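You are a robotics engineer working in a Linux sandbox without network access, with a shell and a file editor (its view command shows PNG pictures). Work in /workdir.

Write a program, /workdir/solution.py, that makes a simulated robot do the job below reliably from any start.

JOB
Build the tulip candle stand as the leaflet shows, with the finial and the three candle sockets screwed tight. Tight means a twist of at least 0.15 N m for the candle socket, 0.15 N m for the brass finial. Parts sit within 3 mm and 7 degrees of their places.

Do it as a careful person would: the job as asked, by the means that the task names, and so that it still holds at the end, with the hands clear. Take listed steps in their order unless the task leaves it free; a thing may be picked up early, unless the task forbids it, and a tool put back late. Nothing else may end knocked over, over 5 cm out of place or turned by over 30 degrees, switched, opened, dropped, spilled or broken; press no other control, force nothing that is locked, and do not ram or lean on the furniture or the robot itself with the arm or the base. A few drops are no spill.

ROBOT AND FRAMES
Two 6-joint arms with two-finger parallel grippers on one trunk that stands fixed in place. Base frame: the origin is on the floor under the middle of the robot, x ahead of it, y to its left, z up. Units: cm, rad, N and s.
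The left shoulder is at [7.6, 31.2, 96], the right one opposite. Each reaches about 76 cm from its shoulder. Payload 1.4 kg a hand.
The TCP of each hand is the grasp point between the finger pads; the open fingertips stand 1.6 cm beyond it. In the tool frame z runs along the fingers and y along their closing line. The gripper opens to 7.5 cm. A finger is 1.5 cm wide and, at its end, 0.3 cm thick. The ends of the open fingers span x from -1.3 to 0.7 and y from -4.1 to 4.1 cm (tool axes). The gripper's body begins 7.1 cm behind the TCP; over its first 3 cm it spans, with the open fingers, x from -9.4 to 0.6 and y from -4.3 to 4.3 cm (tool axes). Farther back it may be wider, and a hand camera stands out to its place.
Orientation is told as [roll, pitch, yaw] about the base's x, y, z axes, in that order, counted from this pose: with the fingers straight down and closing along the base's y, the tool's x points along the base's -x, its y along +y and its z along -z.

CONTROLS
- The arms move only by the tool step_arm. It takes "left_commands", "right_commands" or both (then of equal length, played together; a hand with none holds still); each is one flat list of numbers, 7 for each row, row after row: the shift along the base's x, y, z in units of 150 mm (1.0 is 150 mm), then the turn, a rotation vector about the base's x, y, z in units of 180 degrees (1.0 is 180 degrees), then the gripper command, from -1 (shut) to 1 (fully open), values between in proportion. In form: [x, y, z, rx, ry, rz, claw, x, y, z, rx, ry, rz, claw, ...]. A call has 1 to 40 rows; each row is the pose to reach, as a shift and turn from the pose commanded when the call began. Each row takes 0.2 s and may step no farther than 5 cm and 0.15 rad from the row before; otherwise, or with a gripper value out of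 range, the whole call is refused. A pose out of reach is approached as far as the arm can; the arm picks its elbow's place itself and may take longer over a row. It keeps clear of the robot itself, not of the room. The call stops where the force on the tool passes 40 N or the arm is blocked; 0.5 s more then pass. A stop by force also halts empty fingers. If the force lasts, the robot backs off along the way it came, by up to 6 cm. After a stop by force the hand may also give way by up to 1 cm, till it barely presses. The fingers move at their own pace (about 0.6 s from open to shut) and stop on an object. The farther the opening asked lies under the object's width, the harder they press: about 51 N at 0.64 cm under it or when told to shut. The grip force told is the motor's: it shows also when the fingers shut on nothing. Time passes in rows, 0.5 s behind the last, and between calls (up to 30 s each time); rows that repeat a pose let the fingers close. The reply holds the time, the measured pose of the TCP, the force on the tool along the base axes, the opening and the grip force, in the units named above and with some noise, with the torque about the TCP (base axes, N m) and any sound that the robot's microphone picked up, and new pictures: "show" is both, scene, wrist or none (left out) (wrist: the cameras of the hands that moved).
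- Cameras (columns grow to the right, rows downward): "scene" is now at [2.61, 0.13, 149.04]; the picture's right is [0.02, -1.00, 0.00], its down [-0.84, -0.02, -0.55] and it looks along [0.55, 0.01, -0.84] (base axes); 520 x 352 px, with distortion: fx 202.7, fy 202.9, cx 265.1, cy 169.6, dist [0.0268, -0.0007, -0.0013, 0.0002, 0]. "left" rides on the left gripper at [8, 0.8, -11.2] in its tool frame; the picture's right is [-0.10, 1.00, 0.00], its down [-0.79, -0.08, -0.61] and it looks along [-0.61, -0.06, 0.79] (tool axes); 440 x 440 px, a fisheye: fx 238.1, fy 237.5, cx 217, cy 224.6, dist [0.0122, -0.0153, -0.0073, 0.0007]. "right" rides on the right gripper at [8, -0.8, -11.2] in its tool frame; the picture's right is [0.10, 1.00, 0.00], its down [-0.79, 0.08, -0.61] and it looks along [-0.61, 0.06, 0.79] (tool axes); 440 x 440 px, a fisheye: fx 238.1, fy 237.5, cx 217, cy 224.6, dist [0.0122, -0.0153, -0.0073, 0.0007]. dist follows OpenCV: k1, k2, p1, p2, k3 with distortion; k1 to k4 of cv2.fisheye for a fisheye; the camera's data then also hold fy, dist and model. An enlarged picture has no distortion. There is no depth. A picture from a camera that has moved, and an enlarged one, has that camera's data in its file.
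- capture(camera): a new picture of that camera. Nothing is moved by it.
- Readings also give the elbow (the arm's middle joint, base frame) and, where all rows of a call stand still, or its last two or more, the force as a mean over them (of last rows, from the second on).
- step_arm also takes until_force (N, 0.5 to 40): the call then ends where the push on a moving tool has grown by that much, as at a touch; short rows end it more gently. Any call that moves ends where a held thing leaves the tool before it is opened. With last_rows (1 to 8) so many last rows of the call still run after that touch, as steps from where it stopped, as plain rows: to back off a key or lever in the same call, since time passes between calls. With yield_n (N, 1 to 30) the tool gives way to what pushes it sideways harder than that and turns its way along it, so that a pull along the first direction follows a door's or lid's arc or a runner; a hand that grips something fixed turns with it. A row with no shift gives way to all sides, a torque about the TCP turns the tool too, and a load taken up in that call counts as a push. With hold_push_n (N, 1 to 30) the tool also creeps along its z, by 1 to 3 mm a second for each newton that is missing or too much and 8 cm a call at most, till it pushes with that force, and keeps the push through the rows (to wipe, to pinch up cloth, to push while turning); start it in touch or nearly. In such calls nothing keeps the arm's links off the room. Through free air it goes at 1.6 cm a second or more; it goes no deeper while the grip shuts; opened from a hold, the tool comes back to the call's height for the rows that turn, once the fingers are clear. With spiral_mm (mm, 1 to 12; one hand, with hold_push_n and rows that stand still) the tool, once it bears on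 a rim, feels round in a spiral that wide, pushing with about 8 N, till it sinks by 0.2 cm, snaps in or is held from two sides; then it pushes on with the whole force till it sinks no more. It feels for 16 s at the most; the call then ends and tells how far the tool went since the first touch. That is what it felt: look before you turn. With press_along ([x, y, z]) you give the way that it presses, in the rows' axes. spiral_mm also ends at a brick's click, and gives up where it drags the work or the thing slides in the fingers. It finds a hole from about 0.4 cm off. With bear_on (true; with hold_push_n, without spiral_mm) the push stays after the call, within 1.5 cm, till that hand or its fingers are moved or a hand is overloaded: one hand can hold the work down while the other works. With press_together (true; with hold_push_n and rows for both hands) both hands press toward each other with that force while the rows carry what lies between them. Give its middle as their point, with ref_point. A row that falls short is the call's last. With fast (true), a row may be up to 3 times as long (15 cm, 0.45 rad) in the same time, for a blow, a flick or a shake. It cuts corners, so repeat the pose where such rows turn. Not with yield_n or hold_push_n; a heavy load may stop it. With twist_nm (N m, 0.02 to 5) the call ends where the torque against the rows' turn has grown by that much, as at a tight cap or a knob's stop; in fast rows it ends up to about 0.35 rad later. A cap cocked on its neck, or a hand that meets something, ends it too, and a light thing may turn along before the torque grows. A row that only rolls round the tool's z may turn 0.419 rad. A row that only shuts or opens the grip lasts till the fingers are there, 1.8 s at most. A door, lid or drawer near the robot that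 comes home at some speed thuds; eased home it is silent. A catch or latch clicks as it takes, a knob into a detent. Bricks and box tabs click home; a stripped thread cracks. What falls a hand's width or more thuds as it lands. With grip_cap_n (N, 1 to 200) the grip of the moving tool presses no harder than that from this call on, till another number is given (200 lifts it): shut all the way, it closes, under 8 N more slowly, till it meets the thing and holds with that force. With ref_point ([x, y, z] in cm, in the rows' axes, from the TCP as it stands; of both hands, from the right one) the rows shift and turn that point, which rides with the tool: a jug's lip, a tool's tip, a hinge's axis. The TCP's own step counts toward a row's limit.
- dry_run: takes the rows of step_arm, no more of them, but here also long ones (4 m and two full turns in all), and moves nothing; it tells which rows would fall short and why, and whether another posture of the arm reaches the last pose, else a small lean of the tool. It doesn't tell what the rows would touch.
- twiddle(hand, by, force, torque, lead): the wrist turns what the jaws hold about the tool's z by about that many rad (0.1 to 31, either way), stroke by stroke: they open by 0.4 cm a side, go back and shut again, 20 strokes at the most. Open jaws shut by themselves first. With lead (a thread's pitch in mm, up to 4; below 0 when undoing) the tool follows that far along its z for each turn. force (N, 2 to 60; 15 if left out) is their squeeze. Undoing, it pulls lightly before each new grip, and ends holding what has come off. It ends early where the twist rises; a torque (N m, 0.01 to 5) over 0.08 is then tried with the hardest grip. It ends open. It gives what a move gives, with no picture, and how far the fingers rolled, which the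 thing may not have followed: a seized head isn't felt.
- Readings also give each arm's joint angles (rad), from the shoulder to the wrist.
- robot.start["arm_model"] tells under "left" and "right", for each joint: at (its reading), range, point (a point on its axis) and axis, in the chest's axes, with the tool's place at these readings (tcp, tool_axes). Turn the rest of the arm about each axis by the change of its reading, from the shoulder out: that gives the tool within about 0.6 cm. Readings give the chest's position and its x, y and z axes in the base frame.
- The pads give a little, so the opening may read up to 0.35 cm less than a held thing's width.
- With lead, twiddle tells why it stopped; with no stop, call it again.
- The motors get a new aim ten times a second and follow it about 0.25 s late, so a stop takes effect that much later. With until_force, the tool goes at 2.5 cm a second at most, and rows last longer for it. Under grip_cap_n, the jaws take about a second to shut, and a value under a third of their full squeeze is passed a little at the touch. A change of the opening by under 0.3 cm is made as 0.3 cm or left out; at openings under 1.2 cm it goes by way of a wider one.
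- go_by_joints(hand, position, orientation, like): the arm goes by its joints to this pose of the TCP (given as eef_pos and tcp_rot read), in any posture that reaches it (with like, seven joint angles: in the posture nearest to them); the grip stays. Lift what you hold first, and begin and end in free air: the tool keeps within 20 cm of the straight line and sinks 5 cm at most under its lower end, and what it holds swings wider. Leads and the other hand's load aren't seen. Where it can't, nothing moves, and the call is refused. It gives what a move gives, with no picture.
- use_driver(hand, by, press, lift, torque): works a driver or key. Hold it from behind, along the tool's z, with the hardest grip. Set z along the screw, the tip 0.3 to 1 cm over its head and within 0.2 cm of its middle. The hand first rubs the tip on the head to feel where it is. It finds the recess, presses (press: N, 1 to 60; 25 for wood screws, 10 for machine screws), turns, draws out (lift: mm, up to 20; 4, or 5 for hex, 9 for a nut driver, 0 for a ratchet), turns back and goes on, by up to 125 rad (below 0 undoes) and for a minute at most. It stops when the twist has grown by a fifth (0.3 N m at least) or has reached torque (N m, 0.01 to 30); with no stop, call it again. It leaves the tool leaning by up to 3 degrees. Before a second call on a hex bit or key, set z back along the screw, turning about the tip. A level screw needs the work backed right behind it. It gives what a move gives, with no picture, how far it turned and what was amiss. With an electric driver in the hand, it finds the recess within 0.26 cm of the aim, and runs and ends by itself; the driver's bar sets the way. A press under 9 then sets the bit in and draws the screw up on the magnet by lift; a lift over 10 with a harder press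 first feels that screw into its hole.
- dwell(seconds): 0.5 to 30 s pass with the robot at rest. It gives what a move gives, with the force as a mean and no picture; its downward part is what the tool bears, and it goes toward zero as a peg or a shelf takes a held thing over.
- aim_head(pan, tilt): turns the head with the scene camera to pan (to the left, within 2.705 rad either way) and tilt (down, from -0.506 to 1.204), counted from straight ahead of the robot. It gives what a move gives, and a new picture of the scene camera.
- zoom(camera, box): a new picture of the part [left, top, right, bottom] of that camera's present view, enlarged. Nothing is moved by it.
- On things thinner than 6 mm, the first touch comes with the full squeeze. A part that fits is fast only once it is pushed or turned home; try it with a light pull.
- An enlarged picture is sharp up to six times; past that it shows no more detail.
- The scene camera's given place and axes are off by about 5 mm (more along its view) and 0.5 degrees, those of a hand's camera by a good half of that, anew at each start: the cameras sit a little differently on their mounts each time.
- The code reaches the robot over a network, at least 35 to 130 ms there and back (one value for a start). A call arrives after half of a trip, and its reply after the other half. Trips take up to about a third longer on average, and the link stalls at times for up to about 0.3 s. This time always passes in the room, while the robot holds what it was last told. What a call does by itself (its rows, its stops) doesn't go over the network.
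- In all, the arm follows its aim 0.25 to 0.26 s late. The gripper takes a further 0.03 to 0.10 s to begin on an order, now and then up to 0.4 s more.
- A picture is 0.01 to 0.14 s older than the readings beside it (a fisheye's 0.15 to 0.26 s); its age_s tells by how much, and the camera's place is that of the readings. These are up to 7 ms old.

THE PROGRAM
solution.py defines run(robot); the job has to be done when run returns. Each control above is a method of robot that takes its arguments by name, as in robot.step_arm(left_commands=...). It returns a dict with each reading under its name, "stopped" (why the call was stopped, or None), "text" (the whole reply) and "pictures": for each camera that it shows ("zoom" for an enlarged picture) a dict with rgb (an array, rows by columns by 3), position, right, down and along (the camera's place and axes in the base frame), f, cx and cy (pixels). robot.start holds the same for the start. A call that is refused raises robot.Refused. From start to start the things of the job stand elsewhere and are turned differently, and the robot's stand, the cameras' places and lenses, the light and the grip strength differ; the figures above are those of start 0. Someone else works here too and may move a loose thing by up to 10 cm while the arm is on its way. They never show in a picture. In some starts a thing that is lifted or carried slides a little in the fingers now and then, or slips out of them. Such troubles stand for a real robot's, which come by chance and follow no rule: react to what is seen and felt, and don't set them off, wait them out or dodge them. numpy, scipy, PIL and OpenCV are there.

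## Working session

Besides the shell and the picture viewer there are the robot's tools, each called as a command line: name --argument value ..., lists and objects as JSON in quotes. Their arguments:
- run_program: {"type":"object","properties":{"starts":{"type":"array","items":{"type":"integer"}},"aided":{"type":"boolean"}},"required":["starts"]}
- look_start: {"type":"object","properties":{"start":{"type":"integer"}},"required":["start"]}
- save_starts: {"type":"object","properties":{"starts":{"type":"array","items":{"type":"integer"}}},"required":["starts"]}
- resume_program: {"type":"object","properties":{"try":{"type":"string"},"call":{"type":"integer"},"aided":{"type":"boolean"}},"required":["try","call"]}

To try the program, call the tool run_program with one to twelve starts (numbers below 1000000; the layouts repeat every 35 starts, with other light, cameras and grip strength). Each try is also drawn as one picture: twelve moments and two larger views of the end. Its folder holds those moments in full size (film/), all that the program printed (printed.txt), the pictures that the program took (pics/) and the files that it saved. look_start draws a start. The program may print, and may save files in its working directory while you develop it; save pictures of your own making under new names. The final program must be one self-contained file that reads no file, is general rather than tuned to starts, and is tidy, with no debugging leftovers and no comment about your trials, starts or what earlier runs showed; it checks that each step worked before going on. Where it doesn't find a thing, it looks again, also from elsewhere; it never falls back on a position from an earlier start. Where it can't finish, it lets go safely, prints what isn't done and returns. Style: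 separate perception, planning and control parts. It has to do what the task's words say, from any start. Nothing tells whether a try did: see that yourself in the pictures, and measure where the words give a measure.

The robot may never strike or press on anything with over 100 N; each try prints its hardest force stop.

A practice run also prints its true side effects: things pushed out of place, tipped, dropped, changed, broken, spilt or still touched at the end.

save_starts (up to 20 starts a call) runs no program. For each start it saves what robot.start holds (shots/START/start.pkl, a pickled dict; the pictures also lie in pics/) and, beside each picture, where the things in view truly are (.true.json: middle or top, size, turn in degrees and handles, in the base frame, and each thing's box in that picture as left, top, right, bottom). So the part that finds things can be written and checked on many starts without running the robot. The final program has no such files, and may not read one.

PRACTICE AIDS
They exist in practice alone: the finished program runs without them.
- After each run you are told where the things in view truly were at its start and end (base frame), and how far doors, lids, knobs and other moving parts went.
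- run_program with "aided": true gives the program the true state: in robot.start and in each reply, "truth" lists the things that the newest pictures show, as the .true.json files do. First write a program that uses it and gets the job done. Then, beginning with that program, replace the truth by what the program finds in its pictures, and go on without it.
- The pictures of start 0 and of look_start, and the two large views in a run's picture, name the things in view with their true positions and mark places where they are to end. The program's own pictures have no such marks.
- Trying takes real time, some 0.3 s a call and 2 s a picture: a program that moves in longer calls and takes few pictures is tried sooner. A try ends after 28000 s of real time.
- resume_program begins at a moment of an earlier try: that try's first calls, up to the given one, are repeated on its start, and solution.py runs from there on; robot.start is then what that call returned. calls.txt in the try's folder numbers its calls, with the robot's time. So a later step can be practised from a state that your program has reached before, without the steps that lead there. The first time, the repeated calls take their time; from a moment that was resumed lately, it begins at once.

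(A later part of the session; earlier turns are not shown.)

```bash
cd /workdir; cat src/40_eyes* src/37_find* src/30_estimate*
```

```text
# =====================================================================================
# Perception: looking at the parts
# =====================================================================================

CLEAR = 0.33


class Part(Frame):
    """A part of the stand. Its parent is the table, the hand that holds it or the part that it sits on."""

    def __init__(self, kind, table):
        super().__init__(table, np.eye(4), np.zeros(6), kind.stored)
        self.kind, self.seat = kind, None

    @property
    def middle(self):
        return apply(self.at, self.kind.middle)

    def slips(self, amounts):
        """Twists of the held part, from rows of how far it slides along the pads, swings between them and spins."""
        axes = self.local[:3, :3]
        grip = axes @ self.kind.grip_point
        turns = np.outer(amounts[:, 2], Y) + np.outer(amounts[:, 3] * (not self.kind.round), axes[:, 2])
        return np.c_[amounts[:, :2] @ (X, Z) + grip - Rotation.from_rotvec(turns).apply(grip), turns]

    def big_slips(self, count=4000):
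        """Many twists by which the held part may have slipped, from small to large."""
        random = np.random.default_rng(0)
        return self.slips(random.laplace(size=(count, 4)) * (0.25, 0.25, 5 * DEG, 6 * DEG))

    def allow_slip(self, shift, angle):
        """Lets the held part have slipped a little."""
        twists = self.slips(np.diag([shift, shift, angle, angle]))
        self.loosen(np.r_[0, 0.01, 0, np.array([0.3, 0.1, 0.3]) * DEG])
        self.estimate.cov[self.block, self.block] += twists.T @ twists

    def centre_in_hand(self):
        """Takes into account that the pads hold the gripped axis midway between them and along their faces."""
        for _ in range(2):
            local = self.local
            reach, axis = local[:3, :3] @ self.kind.grip_point, local[:3, 2]
            rows = np.zeros((2, len(self.estimate.mean)))
            rows[0, self.block] = lever(reach)[1] / 0.025
            rows[1, self.block] = np.r_[0, 0, 0, np.cross(axis, Y)] / (0.7 * DEG)
            self.estimate.correct(np.array([(local[1, 3] + reach[1]) / 0.025, axis[1] / (0.7 * DEG)]), rows)


class Seat:
    """Where a kind of part belongs on another part, and how far above that it begins to enter."""

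    def __init__(self, kind, parent, local, entry):
        self.kind, self.parent, self.local, self.entry = kind, parent, local, entry
        self.part, self.done = None, False

    @property
    def at(self):
        return self.parent.at @ self.local

    def miss(self, part):
        """The twist by which a part is off this seat, in the seat's axes; a round part has no turn to be off by."""
        relative = inv(self.at) @ part.at
        turn = turn_between(Z, relative[:3, 2]) if part.kind.round else relative[:3, :3]
        return np.r_[relative[:3, 3], rotvec(turn)]

    def holds(self, part, rise=0.0):
        """Whether a part is seen to sit here, at most a rise too high."""
        miss = self.miss(part)
        return np.hypot(*miss[:2]) < 0.32 and miss[2] < rise + 0.28 and np.linalg.norm(miss[3:]) < 6 * DEG

    def fill(self, part):
        if part is not None:
            part.seat = self
        elif self.part is not None:
            self.part.seat, self.done = None, False
        self.part = part


class Eyes:
    """The cameras, and what has been seen with them."""

    def __init__(self, link, estimate, arms):
        self.link, self.estimate, self.arms = link, estimate, arms
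        self.table = Frame(Anchor(estimate), upright((0, 0, 74.0)), spread(0, 0.02, 0.4, 0))
        self.lens = link.robot.start['pictures']['scene']
        self.camera = Frame(Anchor(estimate, camera_pose(self.lens)), np.eye(4), spread(0.6, 0.7, 0.9))
        self.parts, self.holders = [], []
        self.lost = [Part(kind, self.table) for kind in SEARCH_ORDER for _ in range(kind.count)]
        self.foot, self.layout = self.lost[0], None

    @property
    def level(self):
        return self.table.at[2, 3]

    @property
    def stand(self):
        """The foot and what is mounted on it."""
        return [part for part in self.parts if part is self.foot or part.seat]

    @property
    def loose(self):
        return [part for part in self.parts if part.parent is self.table and part is not self.foot]

    def near(self, point, radius):
        """The parts at rest that reach into a ball."""
        return [part for part in self.parts
                if part.parent not in self.arms and np.linalg.norm(part.middle - point) < radius + part.kind.size]

    def picture(self, arm, data):
        if arm:
            arm.update(camera_pose(data) @ inv(arm.camera.nominal), arm.joints)
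        else:
            self.camera.parent.at = camera_pose(data)
        return Picture(data, (arm or self).camera)

    def whole(self, arm):
        """A picture by an arm's camera or, with None, by the head's."""
        name = arm.side if arm else 'scene'
        return self.picture(arm, self.link.call('capture', camera=name)['pictures'][name])

    def zoom(self, arm, centre, radius):
        """An enlarged picture round a point."""
        owner = arm or self
        whole = Lens(owner.lens, owner.camera)
        pixel = whole.project(centre)[0]
        half = max(radius * whole.focal[0] / np.linalg.norm(centre - owner.camera.at[:3, 3]), whole.size[1] / 12)
        half = np.minimum(half * whole.size / whole.size[1], whole.size / 2)
        pixel = np.clip(pixel, half, whole.size - half)
        box = [int(round(v)) for v in (*(pixel - half), *(pixel + half))]
        return self.picture(arm, self.link.call('zoom', camera=arm.side if arm else 'scene', box=box)['pictures']['zoom'])

    def fit(self, pictures, bodies):
        """Fits bodies to pictures: first all that is at rest as a whole, then the hands, their loads and the rest one by one."""
        riding = [body for body in bodies if body in self.arms or body.parent in self.arms]
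        resting = [body for body in bodies if body not in riding]
        groups = [resting] + [[body] for body in riding + resting * (len(resting) > 1)]
        return Fit(self.estimate, pictures, bodies, [*self.arms, *self.parts]).run(groups)

    def look(self, arms, centre, radius):
        """Takes a picture round a point with the arm at work, and one with an arm that watches, and fits what is there.

        Where the watcher's picture does not fit, its pose is sought more widely; if that fails too it is left out.
        """
        bodies = [arms[0], *filter(None, [arms[0].held]), *self.near(centre, radius)]
        pictures = [self.zoom(arm, centre, radius) for arm in arms]
        for doubt in (0, 0.5) * (len(arms) - 1):
            arms[1].loosen(doubt)
            fit = self.fit(pictures, bodies)
            if fit.support(bodies[1:], pictures[1:]) > CLEAR:
                return fit
            fit.undo()
        return self.fit(pictures[:1], bodies)

    def map_table(self, pan, tilt):
        """Turns the head and maps the trays; tells whether both are in view."""
        picture = self.picture(None, self.link.call('aim_head', pan=pan, tilt=tilt)['pictures']['scene'])
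        outlines = Layout.outlines(picture, self.level)
        self.layout = Layout(outlines) if len(outlines) == 2 else None
        return self.layout is not None

    def lose(self, part):
        """Gives up what is known of a part's place."""
        if part.seat:
            part.seat.fill(None)
        self.parts.remove(part)
        self.lost.append(part)

    def lay(self, part, at, source, way):
        """Takes a part to stand on the table or a tray, where a way from a pose that rides on a source comes down."""
        edge = abs(self.layout.lookup(self.layout.on_tray, at[:3, 3])) < 2.5
        keep = np.diag([1.0, 1, 0, 0, 0, 1])
        keep[:2, 2] = -way[:2] / way[2]
        part.put(source, inv(source.at) @ at, np.zeros(6))
        part.attach(self.table, spread(0.5, 0.2, 0.3 if edge else 0.03, 0.1 if part.kind.round else 6), keep)
        part.nominal[2, 3] = self.layout.ground(at[:3, 3])

    def find(self, pictures, kind):
        """Gives the lost parts of a kind the best free places that the pictures show for it."""
        lost = [part for part in self.lost if part.kind is kind]
        matches = [match for picture in pictures if lost
                   for match in search(picture, kind, kind.rests, self.layout, self.level, self.parts)]
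        for match in sorted(matches, key=lambda match: -match.score):
            if lost and match.score > kind.likeness and all(match.gap(other) > -0.3 for other in self.loose):
                part, at = lost.pop(), match.at
                if part is self.foot:
                    at = at @ upright((0, 0, 0), THIRD * round(wrap(azimuth_of(part.at[:3, 0]) - azimuth_of(at[:3, 0])) / THIRD))
                self.lay(part, at, match.camera, at[:3, 3] - match.camera.at[:3, 3])
                self.lost.remove(part)
                self.parts.append(part)

    def search_all(self, pictures):
        """Searches pictures for all lost parts, and keeps those whose edges they bear out."""
        known = list(self.parts)
        for kind in SEARCH_ORDER:
            self.find(pictures, kind)
        found = [part for part in self.parts if part not in known]
        fit = self.fit(pictures, found)
        for part in found:
            if fit.support([part]) < CLEAR:
                self.lose(part)

    def survey(self):
        """Finds the stand and all loose parts anew with the head's camera."""
        places = [np.mean(self.layout.trays, axis=0), *self.layout.trays]
        pictures = [self.zoom(None, np.r_[place, self.level + 3], 20) for place in places]
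        for part in self.loose:
            self.lose(part)
        if self.foot in self.parts:
            self.foot.loosen(spread(4, 0, 0, 3))
            fit = self.fit(pictures[:1], self.stand)
            if fit.support([self.foot]) < CLEAR:
                fit.undo()
                self.lose(self.foot)
        self.search_all(pictures)

# =====================================================================================
# Perception: the table, and the search for parts on it
# =====================================================================================

class Layout:
    """A map of the trays, and of the stretch of table that they span."""

    CELL, CORNER, SIZE = 0.5, np.array([10.0, -80.0]), (160, 320)

    def __init__(self, outlines):
        corners = np.round([cv2.boxPoints(box) for box in outlines]).astype(np.int32)
        self.trays = sorted((self.CORNER + self.CELL * np.array(box[0][::-1]) for box in outlines), key=lambda at: -at[1])
        self.on_tray, self.within = self.depth(corners), self.depth([cv2.convexHull(np.vstack(corners))])

    @classmethod
    def outlines(cls, picture, level):
        """The rectangles, in cells, of the two largest patches in a picture that look like trays."""
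        cells = np.stack(np.meshgrid(*map(np.arange, cls.SIZE), indexing='ij'), axis=2).reshape(-1, 2)
        pixels = picture.project(np.c_[cls.CORNER + cls.CELL * cells, np.full(len(cells), level + 1.0)])
        grey = (Picture.sample(picture.tints['tray'], pixels.reshape(*cls.SIZE, 2)) > 0.6).astype(np.uint8)
        grey = cv2.morphologyEx(grey, cv2.MORPH_OPEN, np.ones((2, 2), np.uint8))
        patches = cv2.findContours(grey, cv2.RETR_EXTERNAL, cv2.CHAIN_APPROX_SIMPLE)[0]
        boxes = [cv2.minAreaRect(patch) for patch in sorted(patches, key=cv2.contourArea, reverse=True)]
        return [box for box in boxes if 18 < min(box[1]) * cls.CELL and max(box[1]) * cls.CELL < 42
                and 28 < cls.CORNER[0] + box[0][1] * cls.CELL < 66][:2]

    @classmethod
    def depth(cls, polygons):
        """How far each cell lies within some polygons; outside of them it is below zero."""
        mask = cv2.fillPoly(np.zeros(cls.SIZE, np.uint8), list(polygons), 1)
        return cls.CELL * (cv2.distanceTransform(mask, cv2.DIST_L2, 5) - cv2.distanceTransform(1 - mask, cv2.DIST_L2, 5))

    def lookup(self, values, points):
        cells = np.round((np.asarray(points)[..., :2] - self.CORNER) / self.CELL)
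        cells = np.clip(cells, 0, np.array(self.SIZE) - 1).astype(int)
        return values[cells[..., 0], cells[..., 1]]

    def ground(self, points):
        """How high above the table a thing stands at these points."""
        return TRAY_FLOOR * ramp(self.lookup(self.on_tray, points), -1.0, 1.0)

    def room(self, points):
        """How far these points are from the trays and from where the table may end."""
        return np.minimum(-self.lookup(self.on_tray, points), self.lookup(self.within, points) + 3.0)


class Match:
    """A place where a picture seems to show a part of some kind."""

    def __init__(self, camera, kind, at, score):
        self.camera, self.kind, self.at, self.score = camera, kind, at, score

    def gap(self, part):
        """How far, seen from above, it lies from a part."""
        mine, other = (apply(thing.at, np.c_[thing.kind.bulk[:, :2], thing.kind.bulk[:, 3:].mean(axis=1)])[:, :2]
                       for thing in (self, part))
        apart = np.linalg.norm(mine[:, None] - other, axis=2) - self.kind.bulk[:, 2:3] - part.kind.bulk[:, 2]
        return apart.min()


def uncovered(picture, parts):
    """The pixels that none of these parts takes up."""
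    mask = np.ones(picture.size[::-1], np.uint8)
    rim = np.array([heading(k * math.pi / 6) for k in range(12)])
    for part in parts:
        for x, y, radius, low, high in part.kind.bulk:
            corners = np.vstack([(x, y, z) + (radius + 0.25) * rim for z in (low, high + 0.25)])
            pixels = picture.project(apply(part.at, corners))
            if picture.inside(pixels, -100).all():
                cv2.fillConvexPoly(mask, cv2.convexHull(np.round(pixels).astype(np.int32)), 0)
    return mask


def search(picture, kind, rests, layout, level, known):
    """The places on the table where a kind, lying in one of some ways, best fits the edges and tints of a picture."""
    tint = cv2.blur(picture.tints[kind.tint], (5, 5)) * uncovered(picture, known)
    rows, columns = np.nonzero(tint[::2, ::2] > 0.3)
    seeds, eye = 2.0 * np.c_[columns, rows], picture.camera.at[:3, 3]
    found = []
    for rest in rests:
        mark = apply(rest, kind.mark)
        spots = picture.on_level(seeds, level + TRAY_FLOOR + mark[2])
        spots = picture.on_level(seeds, level + layout.ground(spots - mark)[:, None] + mark[2])
        usable = np.flatnonzero((layout.lookup(layout.within, spots - mark) > -14) & picture.inside(seeds))
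        cells = np.floor(spots[usable, :2] / (0.11 * (eye[2] - level))).astype(int) @ (1000, 1)
        for cell in np.unique(cells):
            members = usable[cells == cell]
            centre = spots[members].mean(axis=0)
            sighting = Sighting(picture, Anchor(None, shifted(rest, centre - mark), kind.stored), [], 50)
            if len(members) < 4 or sighting.framed < 0.9 * sighting.wanted or sighting.outline.sum() < 8:
                continue
            shifts = seeds[members] - picture.project(centre)
            scores = sighting.edge_scores(sighting.pixels + shifts[:, None], 2) + 0.5 * sighting.contrast(kind.tint, shifts)
            found += [Match(picture.camera, kind, shifted(rest, spots[members[i]] - mark), scores[i])
                      for i in np.argsort(-scores)[:12:3]]
    return found

# =====================================================================================
# Perception: one joint estimate of where the cameras, the hands and the parts are
# =====================================================================================

def spread(shift, lean, height=None, yaw=None):
    """Standard deviations of a pose, from centimetres and degrees."""
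    return np.array([shift, shift, shift if height is None else height,
                     lean * DEG, lean * DEG, (lean if yaw is None else yaw) * DEG])


class Estimate:
    """A Gaussian over all the small corrections that the frames need."""

    def __init__(self):
        self.mean, self.cov = np.zeros(0), np.zeros((0, 0))

    def add(self, deviations):
        block = slice(len(self.mean), len(self.mean) + len(deviations))
        self.mean = np.r_[self.mean, np.zeros(len(deviations))]
        self.cov = block_diag(self.cov, np.diag(np.square(deviations)))
        return block

    def restart(self, block, deviations, rows=None):
        """Makes a block zero: a new unknown, or one that follows from the others by rows."""
        change = np.eye(len(self.mean))
        change[block] = 0 if rows is None else rows
        self.cov = change @ self.cov @ change.T
        self.mean = self.mean.copy()
        self.mean[block] = 0
        self.loosen(block, deviations)

    def loosen(self, block, deviations):
        self.cov = self.cov.copy()
        self.cov[block, block] += np.diag(np.square(deviations))

    def save(self):
        return self.mean, self.cov

    def restore(self, saved):
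        self.mean, self.cov = saved

    def correct(self, errors, rows, prior=None):
        """One Gauss-Newton step that brings weighted errors, with their slopes, to terms with a prior."""
        mean, cov = prior or self.save()
        information = rows.T @ rows
        pull = information @ (self.mean - mean) - rows.T @ errors
        cov = np.linalg.solve(np.eye(len(mean)) + cov @ information, cov)
        self.cov = (cov + cov.T) / 2
        self.mean = mean + self.cov @ pull


class Anchor:
    """A pose that is taken as given."""

    def __init__(self, estimate, at=None, shape=None):
        self.estimate, self.shape = estimate, shape
        self.at = np.eye(4) if at is None else at

    def slope(self):
        return np.zeros((6, len(self.estimate.mean)))


class Frame:
    """An uncertain pose relative to a parent; with a shape it is a body."""

    def __init__(self, parent, nominal, deviations, shape=None):
        self.estimate, self.parent, self.nominal, self.shape = parent.estimate, parent, nominal, shape
        self.block = self.estimate.add(deviations)

    @property
    def local(self):
        return nudged(self.nominal, self.estimate.mean[self.block])

    @property
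    def at(self):
        return self.parent.at @ self.local

    def slope(self):
        """How the frame's twist, in the base's axes, depends on the estimate."""
        above = self.parent.at
        rows = lever(above[:3, :3] @ self.local[:3, 3]) @ self.parent.slope()
        rows[:, self.block] += both(above[:3, :3])
        return rows

    def seen_from(self, other):
        """The pose in another frame, and its slope in that frame's axes."""
        here, there = self.at, other.at
        return inv(there) @ here, both(there[:3, :3].T) @ (self.slope() - lever(here[:3, 3] - there[:3, 3]) @ other.slope())

    def doubt(self, other):
        """Standard deviations of the pose in another frame."""
        rows = self.seen_from(other)[1]
        return np.sqrt(np.maximum(np.sum(rows @ self.estimate.cov * rows, axis=1), 0))

    def put(self, parent, nominal, deviations):
        """Forgets where the frame was."""
        self.parent, self.nominal = parent, nominal
        self.estimate.restart(self.block, deviations)

    def attach(self, parent, deviations, keep=np.eye(6)):
        """Lets the frame ride on another parent from where it is now; keep maps the doubt that it takes along."""
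        nominal, rows = self.seen_from(parent)
        self.parent, self.nominal = parent, nominal
        self.estimate.restart(self.block, deviations, keep @ rows)

    def loosen(self, deviations):
        self.estimate.loosen(self.block, deviations)
```

```bash
cd /workdir; cat src/35_fit*; cat dev.py; cat mk.sh
```

```text
# =====================================================================================
# Perception: pictures, and the fit of shapes to the edges in them
# =====================================================================================

def camera_pose(data):
    return pose(data['position'], square_up(np.array([data['right'], data['down'], data['along']], float).T))


class Lens:
    """How a camera, given as a frame, maps points to pixels."""

    def __init__(self, data, camera):
        self.camera = camera
        self.size = np.array(data['rgb'].shape[1::-1])
        self.focal = np.array([data['f'], data.get('fy', data['f'])], float)
        self.centre = np.array([data['cx'], data['cy']], float)
        self.model, self.dist = data.get('model'), data.get('dist')

    def lens(self, points):
        """Pixels of points given in the camera's axes."""
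        if self.model == 'fisheye':
            off = np.maximum(np.hypot(points[:, 0], points[:, 1]), 1e-9)
            angle = np.arctan2(off, points[:, 2])
            square = np.minimum(angle, 1.2) ** 2
            gain = angle * (1 + sum(k * square ** (i + 1) for i, k in enumerate(self.dist))) / off
            return points[:, :2] * gain[:, None] * self.focal + self.centre
        flat = points[:, :2] / np.maximum(points[:, 2:], 1e-3)
        if self.model is not None:
            k1, k2, p1, p2, k3 = self.dist
            x, y = flat.T
            square = np.minimum(x * x + y * y, 4)
            flat = flat * (1 + square * (k1 + square * (k2 + square * k3)))[:, None] + np.c_[
                2 * p1 * x * y + p2 * (square + 2 * x * x), p1 * (square + 2 * y * y) + 2 * p2 * x * y]
        return flat * self.focal + self.centre

    def project(self, points):
        return self.lens(apply(inv(self.camera.at), np.atleast_2d(points)))

    def slopes(self, points):
        """Pixels of the points, and how they move with the points (n x 2 x 3)."""
        nearby = self.project(np.vstack([points + 1e-3 * e for e in (0, X, Y, Z)])).reshape(4, -1, 2)
        return nearby[0], np.moveaxis(nearby[1:] - nearby[0], 0, 2) * 1e3

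    def rays(self, pixels):
        """Directions of sight of pixels."""
        pixels = np.atleast_2d(pixels)
        flat = (pixels - self.centre) / self.focal

        def direction():
            if self.model != 'fisheye':
                return np.c_[flat, np.ones(len(flat))]
            angle = np.maximum(np.linalg.norm(flat, axis=1, keepdims=True), 1e-9)
            return np.c_[flat * np.sin(angle) / angle, np.cos(angle)]

        for _ in range(6):
            flat = flat + 0.9 * (pixels - self.lens(direction())) / self.focal
        return unit(direction() @ self.camera.at[:3, :3].T)

    def on_level(self, pixels, height):
        """Where the sight lines of pixels meet a level plane."""
        eye, rays = self.camera.at[:3, 3], self.rays(pixels)
        return eye + rays * ((height - eye[2]) / np.minimum(rays[:, 2:], -1e-3))

    def inside(self, pixels, margin=3):
        within = np.all((pixels > margin) & (pixels < self.size - 1 - margin), axis=1)
        if self.model == 'fisheye':
            within &= np.linalg.norm((pixels - self.centre) / self.focal, axis=1) < 1.0
        return within


class Picture(Lens):
    """One picture, with the edges in it."""

    BINS = 8

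    def __init__(self, data, camera):
        super().__init__(data, camera)
        self.rgb = np.ascontiguousarray(data['rgb'])
        tone = cv2.GaussianBlur(np.sqrt(self.rgb.astype(np.float32) + 12), (0, 0), 0.9)
        self.slope = [cv2.Sobel(tone, cv2.CV_32F, *order, ksize=3) / 8 for order in ((1, 0), (0, 1))]
        self.grain = max(0.02, float(np.percentile(np.sqrt(sum(g ** 2 for g in self.slope).sum(axis=2)), 30)))
        self.maps = {}

    @staticmethod
    def sample(image, pixels):
        shape = pixels.shape[:-1]
        flat = pixels.reshape(shape[0], -1, 2).astype(np.float32)
        values = cv2.remap(image, flat, None, cv2.INTER_LINEAR, borderMode=cv2.BORDER_REPLICATE)
        return values.reshape(shape + image.shape[2:])

    @cached_property
    def tints(self):
        """How much each pixel has the colour of each material, with the table's wood as the reference."""
        red, green, blue = cv2.split(np.log(cv2.GaussianBlur(self.rgb.astype(np.float32), (0, 0), 0.7) + 10))
        light = green - np.percentile(green, 92)
        warmth = red - blue
        warmth = warmth - np.percentile(warmth[light > -0.35], 75)
        ruby, pale = ramp(red - green, 0.45, 0.7), ramp(light, -0.9, -0.5)
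        tints = {'ruby': ruby, 'brass': ramp(warmth, 0.15, 0.4) * (1 - ruby),
                 'wax': pale * np.exp(-((warmth + 0.08) / 0.11) ** 2),
                 'tray': ramp(light, -1.3, -1.0) * ramp(-warmth, 0.15, 0.23)}
        return {name: tint.astype(np.float32) for name, tint in tints.items()}

    def salience(self, strength):
        return strength ** 2 / (strength ** 2 + (2.5 * self.grain + 0.08) ** 2)

    def edges_across(self, pixels, normals, reach, keep=5):
        """For each pixel the edges that cross its normal within reach: their offsets and their worth."""
        steps = np.arange(-math.ceil(reach) - 1, math.ceil(reach) + 2)
        tangents = normals[:, ::-1] * (-1, 1)
        grid = (pixels[:, None, None] + steps[None, :, None, None] * normals[:, None, None]
                + np.array([-1.5, 0, 1.5])[None, None, :, None] * tangents[:, None, None])
        gx, gy = (self.sample(g, grid).mean(axis=2) for g in self.slope)
        across = np.linalg.norm(gx * normals[:, None, :1] + gy * normals[:, None, 1:], axis=2)
        along = np.linalg.norm(gx * tangents[:, None, :1] + gy * tangents[:, None, 1:], axis=2)
        before, here, after = across[:, :-2], across[:, 1:-1], across[:, 2:]
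        square_on = (here ** 2 / (here ** 2 + along[:, 1:-1] ** 2 + 1e-9)) ** 5
        worth = self.salience(here) * square_on * (0.6 + 0.4 * here / (across.max(axis=1, keepdims=True) + 1e-9))
        worth = worth * ((here > before) & (here >= after))
        offsets = steps[1:-1] + np.clip(0.5 * (after - before) / np.maximum(2 * here - before - after, 1e-6), -1, 1)
        best = np.argsort(-worth, axis=1)[:, :keep]
        return np.take_along_axis(offsets, best, 1), np.take_along_axis(worth, best, 1)

    def edge_maps(self, slack):
        """For each direction, how much more edge lies within slack pixels than is usual thereabouts."""
        if slack not in self.maps:
            gx, gy = self.slope
            xx, yy, xy = (gx * gx).sum(axis=2), (gy * gy).sum(axis=2), (gx * gy).sum(axis=2)
            size, angle = np.sqrt(xx + yy), 0.5 * np.arctan2(2 * xy, xx - yy)
            ridge = self.salience(size) * (size >= 0.8 * cv2.dilate(size, np.ones((3, 3), np.uint8)))
            maps = []
            for k in range(self.BINS):
                one = (ridge * np.cos(angle - k * math.pi / self.BINS) ** 12).astype(np.float32)
                one = cv2.dilate(one, cv2.getStructuringElement(cv2.MORPH_ELLIPSE, (2 * slack - 1,) * 2))
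                one = cv2.GaussianBlur(one, (0, 0), 0.4 + 0.4 * slack)
                maps.append(one - 0.6 * cv2.blur(one, (10 * slack + 11,) * 2))
            self.maps[slack] = np.array(maps)
        return self.maps[slack]


class Sighting:
    """The edge points of one body that one picture should show."""

    def __init__(self, picture, body, blockers, most=500):
        self.picture, self.body = picture, body
        at, eye = body.at, picture.camera.at[:3, 3]
        points, tangents, outward, outline, shows, colour = body.shape.edges(apply(inv(at), eye))
        index = np.flatnonzero(shows & picture.inside(picture.project(apply(at, points))))
        self.wanted, self.framed = np.count_nonzero(shows), len(index)
        spacing = body.shape.spacing * max(1.0, len(index) / (2 * most))
        if len(index) > 2 * most:
            index = index[np.linspace(0, len(index) - 1, 2 * most).astype(int)]
        lifted = apply(at, points + 0.03 * outward)
        for other in dict.fromkeys([body, *blockers]):
            back = inv(other.at)
            index = index[~other.shape.hides(apply(back, eye), apply(back, lifted[index]))]
        pixels, slope = picture.slopes(apply(at, points[index]))
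        along = np.einsum('nij,nj->ni', slope, tangents[index] @ at[:3, :3].T)
        normals = unit(along)[:, ::-1] * (-1, 1)
        outward = np.einsum('nij,nj->ni', slope, outward[index] @ at[:3, :3].T)
        self.normals = normals * np.where(np.sum(normals * outward, axis=1, keepdims=True) < 0, -1, 1)
        self.points, self.pixels = points[index], pixels
        self.outline, self.colour = outline[index], colour[index]
        self.weights = np.where(self.outline, 1.0, 0.6) * np.minimum(np.linalg.norm(along, axis=1) * spacing / 3, 1)
        self.scale = float(np.median(np.linalg.norm(slope, axis=2))) if len(index) else 1.0
        self.offsets = self.worth = None

    def __len__(self):
        return len(self.points)

    def search(self, reach):
        self.offsets, self.worth = self.picture.edges_across(self.pixels, self.normals, reach)

    def misses(self, pixels, tolerance):
        """How far the likeliest edge lies from each point, and how much it counts."""
        gaps = self.offsets - np.sum((pixels - self.pixels) * self.normals, axis=1, keepdims=True)
        likely = self.worth / (1 + (gaps / tolerance) ** 2) ** 2
        best = np.argmax(likely, axis=1)[:, None]
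        return np.take_along_axis(gaps, best, 1)[:, 0], np.take_along_axis(likely, best, 1)[:, 0]

    def support(self, tolerance=2.5):
        """The share of the expected edges that the picture does show."""
        if len(self) < 6:
            return 0.0
        self.search(2 * tolerance)
        return float(np.sum(self.misses(self.pixels, tolerance)[1] * self.weights) / np.sum(self.weights))

    def edge_scores(self, pixels, slack):
        """For each of some sets of pixels that the points might take, how much edge of the right direction lies there."""
        picture = self.picture
        x, y = np.moveaxis(np.clip(np.round(pixels), 0, picture.size - 1).astype(int), 2, 0)
        bins = np.round(np.arctan2(*self.normals.T[::-1]) / math.pi * picture.BINS).astype(int) % picture.BINS
        return picture.edge_maps(slack)[bins, y, x] @ self.weights / self.weights.sum()

    def contrast(self, tint, shifts):
        """How much more of a tint lies just inside the outline than just outside, for each shift in pixels."""
        pixels, step = self.pixels[self.outline] + shifts[:, None], 2 * self.normals[self.outline]
        tint = self.picture.tints[tint]
        return np.mean(Picture.sample(tint, pixels - step) - Picture.sample(tint, pixels + step), axis=1)

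    def motion(self):
        """Present pixels of the points, their slopes by the body's twist, and that twist's by the estimate."""
        body, camera = self.body.at, self.picture.camera.at
        points = apply(body, self.points)
        pixels, slope = self.picture.slopes(points)
        by_twist = np.concatenate([slope, np.cross((points - body[:3, 3])[:, None], slope)], 2)
        return pixels, by_twist, self.body.slope() - lever(body[:3, 3] - camera[:3, 3]) @ self.picture.camera.slope()

    def doubt(self):
        """By how many pixels the points are uncertain."""
        _, by_twist, rows = self.motion()
        cov = rows @ self.body.estimate.cov @ rows.T
        return math.sqrt(max(0.0, np.mean(np.sum(by_twist @ cov * by_twist, axis=(1, 2)))))


class Fit:
    """Corrects the estimate until the bodies' edges lie on those in the pictures."""

    def __init__(self, estimate, pictures, bodies, blockers):
        self.estimate, self.pictures, self.bodies, self.blockers = estimate, pictures, bodies, blockers
        self.prior = estimate.save()

    def sighting(self, picture, body, most=400):
        return Sighting(picture, body, self.blockers, most)

    def undo(self):
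        self.estimate.restore(self.prior)

    @staticmethod
    def condensed(errors, by_twist, rows):
        """The same least-squares term in six rows."""
        basis, triangle = np.linalg.qr(by_twist)
        return basis.T @ errors, triangle @ rows

    def step(self, terms, prior):
        if terms:
            errors, rows = zip(*terms)
            self.estimate.correct(np.concatenate(errors), np.vstack(rows), prior)

    def refine(self, tolerances=(5, 3, 2, 1.5), views=None, prior=None):
        views = views or [(picture, body) for picture in self.pictures for body in self.bodies]
        for tolerance in tolerances:
            sightings = [s for s in (self.sighting(*view) for view in views) if len(s) >= 6]
            views = [(s.picture, s.body) for s in sightings]
            for s in sightings:
                s.search(2 * tolerance + 1)
            for _ in range(3):
                terms = []
                for s in sightings:
                    pixels, by_twist, rows = s.motion()
                    gaps, likely = s.misses(pixels, tolerance)
                    share = min(1.0, 100 / np.sum(s.weights))
                    noise = math.hypot(0.5 * tolerance, s.body.shape.error * s.scale)
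                    weight = np.sqrt(likely * s.weights * share) / noise
                    across = np.einsum('ni,nij->nj', s.normals, by_twist)
                    terms.append(self.condensed(-gaps * weight, across * weight[:, None], rows))
                self.step(terms, prior or self.prior)
        return self

    def slide(self, picture, bodies, reach, turns=(0.0,), scales=(1.0,)):
        """Finds where in the picture, within reach pixels, the bodies' edges fit best, and moves them there."""
        sightings = [s for s in (self.sighting(picture, body, 200) for body in bodies) if len(s) >= 6]
        if not sightings:
            return self
        pixels = np.vstack([s.pixels for s in sightings])
        normals = np.vstack([s.normals for s in sightings])
        weights = np.concatenate([s.weights for s in sightings])
        middle, best = pixels.mean(axis=0), (-np.inf, None)
        slack = 2 if np.ptp(pixels, axis=0).max() < 220 else 3
        span = int(reach) // slack * slack
        margin = span + 40
        maps = np.pad(picture.edge_maps(slack), ((0, 0), (margin, margin), (margin, margin)))
        steps = np.arange(-span, span + 1, slack)
        nearness = 1 - 0.15 * np.add.outer(steps ** 2, steps ** 2) / max(span, 1) ** 2
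        for turn in turns:
            bins = np.round((np.arctan2(normals[:, 1], normals[:, 0]) + turn) / math.pi * picture.BINS).astype(int)
            for scale in scales:
                matrix = scale * rot(Z * turn)[:2, :2]
                moved = np.clip(np.round((pixels - middle) @ matrix.T + middle), -39, picture.size + 38)
                total = 0
                for (x, y), k, weight in zip(moved.astype(int) + margin, bins % picture.BINS, weights):
                    total = total + weight * maps[k, y - span:y + span + 1:slack, x - span:x + span + 1:slack]
                total = total * nearness
                row, column = np.unravel_index(np.argmax(total), total.shape)
                if total[row, column] > best[0]:
                    best = total[row, column], (matrix, np.array([steps[column], steps[row]]))
        matrix, shift = best[1]
        before = self.estimate.save()
        for _ in range(3):
            terms = []
            for s in sightings:
                now, by_twist, rows = s.motion()
                weight = math.sqrt(3 / len(pixels)) / slack
                errors = now - ((s.pixels - middle) @ matrix.T + middle + shift)
                terms.append(self.condensed(errors.ravel() * weight, by_twist.reshape(-1, 6) * weight, rows))
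            self.step(terms, before)
        return self

    def seek(self, picture, bodies):
        """Finds bodies, all together, in a picture in which they are too uncertain to be refined at once."""
        sightings = [s for s in (self.sighting(picture, body, 150) for body in bodies) if len(s) >= 12]
        doubt = np.median([s.doubt() for s in sightings]) if sightings else 0
        if doubt > 2:
            bodies, pixels = [s.body for s in sightings], np.vstack([s.pixels for s in sightings])
            warp = min(0.03, 0.5 * doubt / np.sqrt(np.sum(pixels.var(axis=0))))
            wide = doubt > 10
            self.slide(picture, bodies, min(3 * doubt + 4, 150), (0, -warp, warp) if wide else (0.0,),
                       (1, 1 - 1.5 * warp, 1 + 1.5 * warp) if wide else (1.0,))
            self.refine((5, 3), [(picture, body) for body in bodies], self.estimate.save())

    def run(self, groups):
        """Finds group after group of bodies in each picture, then fits them all together."""
        for picture in self.pictures:
            for group in groups:
                self.seek(picture, group)
        return self.refine()

    def promising(self, body, twists, count=5):
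        """Those few of many twists of a body, from where it was expected, that put its edges nearest to edges in the pictures."""
        local = nudged(body.nominal, self.prior[0][body.block])
        scores, places = np.zeros(len(twists)), []
        for picture in self.pictures:
            sighting = self.sighting(picture, body, 60)
            turned = np.einsum('nij,mj->nmi', Rotation.from_rotvec(twists[:, 3:]).as_matrix(), sighting.points @ local[:3, :3].T)
            points = apply(body.parent.at, turned + (local[:3, 3] + twists[:, :3])[:, None])
            if len(sighting):
                pixels = picture.project(points.reshape(-1, 3)).reshape(len(twists), -1, 2)
                scores += sighting.edge_scores(pixels, 3) * sighting.weights.sum()
                places.append(points)
        chosen = []
        while places and len(chosen) < count and np.isfinite(scores).any():
            chosen.append(np.argmax(scores))
            scores[np.linalg.norm(places[0] - places[0][chosen[-1]], axis=2).max(axis=1) < 0.35] = -np.inf
        return twists[chosen]

    def retry(self, body, twists):
        """Fits again from other starting poses of a body, and keeps what the pictures bear out best."""
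        best = self.support([body]) + 0.03, self.estimate.save()
        views = [(picture, body) for picture in self.pictures]
        mean, cov = self.estimate.save()
        for twist in twists:
            start, wide, prior = mean.copy(), cov.copy(), self.prior[1].copy()
            start[body.block] = self.prior[0][body.block] + twist
            prior[body.block, body.block] += np.outer(twist, twist)
            wide[body.block, body.block] += prior[body.block, body.block]
            self.estimate.restore((start, wide))
            self.refine((8, 5, 3), views, (start, wide))
            if self.support([body]) > best[0] - 0.05:
                self.refine((3, 2, 1.5), prior=(self.prior[0], prior))
                best = max(best, (self.support([body]), self.estimate.save()), key=lambda option: option[0])
        self.estimate.restore(best[1])
        return self

    def support(self, bodies, pictures=None):
        """The share of some bodies' expected edges that the pictures show."""
        sightings = [self.sighting(picture, body) for picture in pictures or self.pictures for body in bodies]
        return sum(s.support() * len(s) for s in sightings) / max(sum(len(s) for s in sightings), 1)

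# ---------------------------------------------------------------- development hooks
import pickle, time, os, traceback, sys
from PIL import Image
np.set_printoptions(precision=2, suppress=True, linewidth=200)
MM = np.array([10, 10, 10, 1 / DEG, 1 / DEG, 1 / DEG])
REC = []; SHOT = [0]; TAG = ['']
def packed(r):
    if not r.get('pictures'): return r
    return dict(r, pictures={k: dict(p, rgb=cv2.imencode('.png', np.ascontiguousarray(p['rgb']))[1].tobytes()) for k, p in r['pictures'].items()})
def watch(s, r):
    for line in r.get('text', '').splitlines():
        if any(w in line.lower() for w in ('sound', 'heard', 'crack', 'thud', 'click')): print('   [call %d: %s]' % (s.n, line[:150]))
class Recorder:
    def __init__(s, robot):
        s.r = robot; s.start = robot.start; s.Refused = robot.Refused; s.n = 0; s.clock = robot.start['clock']; s.last = robot.start; s.truth = {}
        s.f = open('rec.pkl', 'wb'); pickle.dump(('start', {}, robot.start), s.f)
    def __getattr__(s, name):
        def call(**kw):
            r = getattr(s.r, name)(**kw); s.n += 1; s.last = r; s.clock = r.get('clock', s.clock)
            pickle.dump((name, kw, packed(r)), s.f); s.f.flush(); watch(s, r)
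            if r.get('stopped'): print('   [call %d stopped: %s]' % (s.n, r['stopped']))
            return r
        return call
def overlay(fit, pic, scale=1.0):
    im = cv2.resize(pic.rgb, None, fx=scale, fy=scale, interpolation=cv2.INTER_CUBIC)
    for b in fit.bodies:
        s = fit.sighting(pic, b, 300)
        col = (0, 255, 255) if isinstance(b, Arm) else (255, 0, 255) if isinstance(b.parent, Arm) else (0, 255, 0)
        for u in s.pixels:
            cv2.circle(im, tuple(int(round(16 * x)) for x in (u + 0.5) * scale - 0.5), 14, col, -1, cv2.LINE_AA, 4)
    return im[::-1, ::-1] if pic.camera.at[2, 1] > 0 else im
def name_of(b): return b.side if isinstance(b, Arm) else b.kind.name.split()[-1] if hasattr(b, 'kind') else 'holder'
_run = Eyes.fit
def report(fit, t0=None):
    if not fit.bodies: return fit
    TAG[0] = '>'.join([f.name for f in traceback.extract_stack() if f.name in TRACED][-2:]) + TAG[0][-6:] * TAG[0].endswith(' retry') * (t0 == 1)
    SHOT[0] += 1; text = []; now = fit.estimate.save(); cam = fit.pictures[0].camera
    fit.estimate.restore(fit.prior); before = [inv(cam.at) @ b.at for b in fit.bodies]; fit.estimate.restore(now)
    for b, p in zip(fit.bodies, before):
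        sups = [(lambda s: '%.2f/%d' % (s.support(), len(s)))(fit.sighting(pic, b)) for pic in fit.pictures]
        if any(not x.endswith('/0') for x in sups):
            text.append('%s %s d%.1f' % (name_of(b), ','.join(sups), 10 * np.linalg.norm((inv(cam.at) @ b.at)[:3, 3] - p[:3, 3])))
    print('  #%d %s: %s' % (SHOT[0], TAG[0], '; '.join(text[:5])))
    ims = [np.ascontiguousarray(overlay(fit, p)) for p in fit.pictures]
    h = max(i.shape[0] for i in ims)
    im = np.hstack([np.pad(i, ((0, h - i.shape[0]), (0, 0), (0, 0))) for i in ims])
    cv2.putText(im, '%d %s' % (SHOT[0], TAG[0]), (4, 18), 0, 0.6, (255, 255, 0), 2)
    Image.fromarray(im).save('f%03d.jpg' % SHOT[0], quality=88)
    return fit
Eyes.fit = lambda *a, **k: report(_run(*a, **k))
_retry = Fit.retry
def retry_logged(fit, *a, **k):
    TAG[0] += ' retry'; return report(_retry(fit, *a, **k), 1)
Fit.retry = retry_logged
def things(reply):
    t = reply.get('truth', [])
    return t
class _P(pickle.Pickler):
    def persistent_id(s, o):
        if isinstance(o, Recorder): return 'robot'
        if isinstance(o, (type, Kind, Shape)):
            for k, v in globals().items():
                if v is o and (k.isupper() or isinstance(o, type)): return 'g:' + k if not (isinstance(o, type) and o.__module__ != __name__) else None
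            if isinstance(o, Shape):
                for k, v in globals().items():
                    if isinstance(v, Kind) and v.shape is o: return 's:' + k
                    if isinstance(v, Kind) and v.stored is o: return 't:' + k
        return None
def checkpoint(job, name):
    with open('ck_%s.pkl' % name, 'wb') as f: _P(f).dump((job, SHOT[0], job.robot.n, job.robot.clock))
    print('== checkpoint %s at call %d' % (name, job.robot.n))
def restore(robot, path):
    class U(pickle.Unpickler):
        def persistent_load(s, p):
            return robot if p == 'robot' else globals()[p[2:]] if p[0] == 'g' else globals()[p[2:]].shape if p[0] == 's' else globals()[p[2:]].stored
    job, SHOT[0], robot.n, _ = U(open(path, 'rb')).load()
    return job

TRACED = 'survey need calibrate approach pick line_up poise lower check_seated screw tow final_check'.split()
JOB = [None]
def traced(cls, name, after):
    inner = getattr(cls, name)
    def outer(self, *a, **k):
        out = inner(self, *a, **k); text = after(self, out, *a, **k)
        if text: print('   ', name, text)
        return out
    setattr(cls, name, outer)
def F(v): return np.array2string(np.asarray(v, float), precision=1, suppress_small=True, separator=' ')
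traced(Hands, 'inspect', lambda s, out, part, seat, r: 'miss %s sd %s' % (F(seat.miss(part) * MM), F(part.doubt(seat.parent)[:3] * 10)))
traced(Hands, 'align', lambda s, out, arm, seat, *a: F(seat.miss(arm.held) * MM))
traced(Hands, 'clasp', lambda s, out, arm, kind, sq: 'w %.2f sq %d' % (arm.width, sq) if not (kind.screws and sq == kind.squeeze and arm.held is None and kind in [p.kind for p in s.eyes.stand]) else '')
traced(Hands, 'turn', lambda s, out, arm, seat, angle: '%s %d deg T %s f %s w %.2f az %d' % (out, angle / DEG, arm.torque, F(arm.force), arm.width, attitude(arm.at)[0] / DEG))
traced(Hands, 'start_thread', lambda s, out, arm, seat: '%s miss %s f %s' % (out, F(seat.miss(arm.held) * MM), F(arm.force)))
traced(Planner, 'choose_fetch', lambda s, out, *a: '%s at %s tilt %d az %d' % (out[0].side, F(out[1].at[:3, 3]), out[2] / DEG + .5, out[3] / DEG))
traced(Planner, 'choose_tow', lambda s, out, *a: out and '%s %s' % (out[0].side, [(F(p[:2, 3]), round(azimuth_of(p[:3, 0]) / DEG)) for p in out[2][::6]]))
traced(Planner, 'choose_stroke', lambda s, out, arm, seat: out[1] and '%s tilt %d angle %d' % (arm.side, out[1] / DEG + .5, out[3] / DEG + .5))
traced(Eyes, 'survey', lambda s, out: 'lost %s foot %s' % ([p.kind for p in s.lost], F(s.foot.at[:3, 3])))
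_insist = Job.insist; COUNT = [0]
def insist(job, step, *a):
    name = step.__name__ if step.__name__ != 'mount' else '%s%d' % (a[0].kind.name.split()[-1], sum(s.done for s in job.seats[a[0].kind]) + 1)
    if step.__name__ == 'mount': checkpoint(job, name)
    print('STEP', name, 'clock %.0f' % job.robot.clock, F(a[0].at[:3, 3]) if step.__name__ == 'mount' else ''); sys.stdout.flush()
    if STOP_AT and name == STOP_AT: raise Trouble('dev stop')
    return _insist(job, step, *a)
Job.insist = insist
STOP_AT = None
def run(robot):
    robot = Recorder(robot); real = sys.stdout; sys.stdout = open('log.txt', 'w', buffering=1)
    try:
        if robot.start['clock'] > 0: job = restore(robot, open('/workdir/resume.txt').read().strip())
        else: job = Job(robot); job.robot = robot
        JOB[0] = job; print('first call', robot.n)
        try: job.build()
        except Trouble as trouble: print('Giving up:', trouble)
        job.finish(); print('clock', robot.clock)
    except BaseException: traceback.print_exc(file=sys.stdout)
    sys.stdout.close(); sys.stdout = real; step = ''; shown = 0
    lines = open('log.txt').read().splitlines()
    for line in lines:
        if line.startswith('STEP'): step = line.split()[1]
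        if line.startswith(('Trouble', 'Giving')) and shown < 12: print(step, line[:100]); shown += 1
    print('\n'.join(l[:150] for l in (lines[-6:] if any('Traceback' in l for l in lines) else lines[-2:])))
#!/bin/bash
cd /workdir; cat src/*.py "$@" > solution.py; python -m py_compile solution.py && python lint.py
```

```bash
cd /workdir; cat src/10_geom* | sed -n 1,150p; cat replay.py; ls runs | tr '\n' ' '; ls shots | tr '\n' ' '
```

```text
import math
from functools import cached_property
from itertools import combinations

import cv2
import numpy as np
from scipy.linalg import block_diag
from scipy.spatial import ConvexHull
from scipy.spatial.transform import Rotation


class Trouble(Exception):
    """A step did not go as it should."""


class Stop(Trouble):
    """The robot ended a move early, for the reason given."""


# =====================================================================================
# Geometry (centimetres and radians; a pose is a 4 x 4 matrix)
# =====================================================================================

X, Y, Z = np.eye(3)
DEG = math.pi / 180
FINGERS_DOWN = np.diag([-1.0, 1.0, -1.0])


def unit(v):
    v = np.asarray(v, float)
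    return v / np.maximum(np.linalg.norm(v, axis=-1, keepdims=True), 1e-12)


def rot(vector):
    return cv2.Rodrigues(np.array(vector, float))[0]


def rotvec(matrix):
    return Rotation.from_matrix(matrix).as_rotvec()


def square_up(matrix):
    left, _, right = np.linalg.svd(matrix)
    return left @ right


def pose(position=(0, 0, 0), axes=None):
    out = np.eye(4)
    out[:3, 3] = position
    if axes is not None:
        out[:3, :3] = axes
    return out


def upright(position, yaw=0.0):
    return pose(position, rot(Z * yaw))


def inv(a):
    return pose(-a[:3, :3].T @ a[:3, 3], a[:3, :3].T)


def apply(a, points):
    return np.asarray(points, float) @ a[:3, :3].T + a[:3, 3]


def shifted(a, shift):
    return pose(a[:3, 3] + shift, a[:3, :3])


def nudged(a, twist):
    """The pose shifted by twist[:3] and turned about its own origin by twist[3:]."""
    return pose(a[:3, 3] + twist[:3], rot(twist[3:]) @ a[:3, :3])


def difference(a, b):
    """The twist that nudges b into a."""
    return np.r_[a[:3, 3] - b[:3, 3], rotvec(a[:3, :3] @ b[:3, :3].T)]


def between(a, b, share):
    return nudged(a, share * difference(b, a))


def lever(arm):
    """Carries a twist about one point over to a point that lies arm away from it."""
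    out = np.eye(6)
    out[:3, 3:] = [[0, arm[2], -arm[1]], [-arm[2], 0, arm[0]], [arm[1], -arm[0], 0]]
    return out


def both(axes):
    """Turns the two halves of a twist."""
    out = np.zeros((6, 6))
    out[:3, :3] = out[3:, 3:] = axes
    return out


def turned_about(a, point, angle):
    """The pose turned about the vertical through a point."""
    return upright(point, angle) @ pose(-np.asarray(point)) @ a


def turn_between(a, b):
    """The shortest rotation that takes direction a to direction b."""
    axis = np.cross(a, b)
    return rot(unit(axis) * math.atan2(np.linalg.norm(axis), np.dot(a, b)))


def heading(azimuth):
    return np.array([math.cos(azimuth), math.sin(azimuth), 0.0])


def azimuth_of(v):
    return math.atan2(v[1], v[0])


def wrap(angle, period=2 * math.pi):
    return (angle + period / 2) % period - period / 2


def ramp(values, low, high):
    return np.clip((values - low) / (high - low), 0, 1)


def lean_of(a):
    return math.acos(min(1.0, max(-1.0, a[2, 2])))


def pointing(azimuth, tilt):
    """Tool axes with the closing line level and the fingers tilted from straight down toward an azimuth."""
    return rot(Z * azimuth) @ rot(-Y * tilt) @ FINGERS_DOWN


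def attitude(tool):
    """The azimuth and the tilt in which a tool is pointing."""
    return azimuth_of(tool[:3, 1]) - math.pi / 2, math.pi - lean_of(tool)


def eased(count):
    t = np.arange(1, count + 1) / count
    return t * t * (3 - 2 * t)


def line(start, goal, stride=1.5):
    """Tool poses, one a row, along a straight way that begins and ends gently."""
    twist = difference(goal, start)
    count = math.ceil(1.5 * max(np.linalg.norm(twist[:3]) / stride, np.linalg.norm(twist[3:]) / 0.08) + 0.5)
    return [nudged(start, share * twist) for share in eased(count)]

"replay.py run checkpoint [pictures]: runs the present code from a checkpoint against recorded replies (perception test)"
import sys,os,off,time
RUN,ck=sys.argv[1:3]; most=int(sys.argv[3]) if len(sys.argv)>3 else 8
off.boot(tuple(['dev.py']+sys.argv[4:]))
R=off.load('/workdir/runs/%s/rec.pkl'%RUN,False)
first=int(open('/workdir/runs/%s/log.txt'%RUN).readline().split()[-1]) if R[0][2]['clock']>0 else 0
os.makedirs('/workdir/v/rp',exist_ok=True); os.chdir('/workdir/v/rp'); os.system('rm -f f*.jpg')
class Done(BaseException): pass
class Tape:
    Refused=type('Refused',(Exception,),{})
    def __init__(s): s.start=R[0][2]; s.pics=0
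    def __getattr__(s,name):
        def call(**kw):
            k=s.i+1
            if name=='step_arm' and R[k][0]!='step_arm': return dict(s.lastmove,stopped=None)
            while R[k][0]!=name or R[k][1].get('camera')!=kw.get('camera'):
                for a in job.arms: a.read(R[k][2])
                k+=1
            s.i=k; r=R[k][2]
            if name=='step_arm': s.lastmove=r
            if r.get('pictures'):
                s.pics+=1
                if s.pics>most: raise Done()
                r=dict(r,pictures={c:dict(p,rgb=cv2.imdecode(np.frombuffer(p['rgb'],np.uint8),1)) for c,p in r['pictures'].items()})
            return r
        return call
tape=Tape(); robot=Recorder(tape); job=restore(robot,'/workdir/runs/%s/ck_%s.pkl'%(RUN,ck)); tape.i=robot.n-first
t0=time.time()
try: job.build()
except Done: print('done',time.time()-t0)
002_start0 003_start0 004_start0 005_start0 006_start0 006_start3 006_start5 007_start0 007_start12 007_start3 007_start5 008_start0 008_start5 009_start0 009_start2 010_start2 010_start7 011_start0 011_start2 012_start0 012_start2 013_start0 013_start2 014_start0 014_start1 014_start2 014_start3 014_start4 014_start5 014_start6 014_start7 014_start8 014_start9 015_start0 015_start2 015_start7 015_start8 016_start0 017_start1 017_start10 017_start11 017_start12 017_start13 017_start14 017_start15 017_start3 017_start4 017_start5 017_start6 017_start9 018_start10 018_start13 018_start14 018_start5 019_start10 019_start13 019_start14 019_start5 020_start10 020_start14 020_start15 020_start5 0 1 10 11 12 13 14 15 16 17 18 19 2 3 4 5 6 7 8 9 
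```

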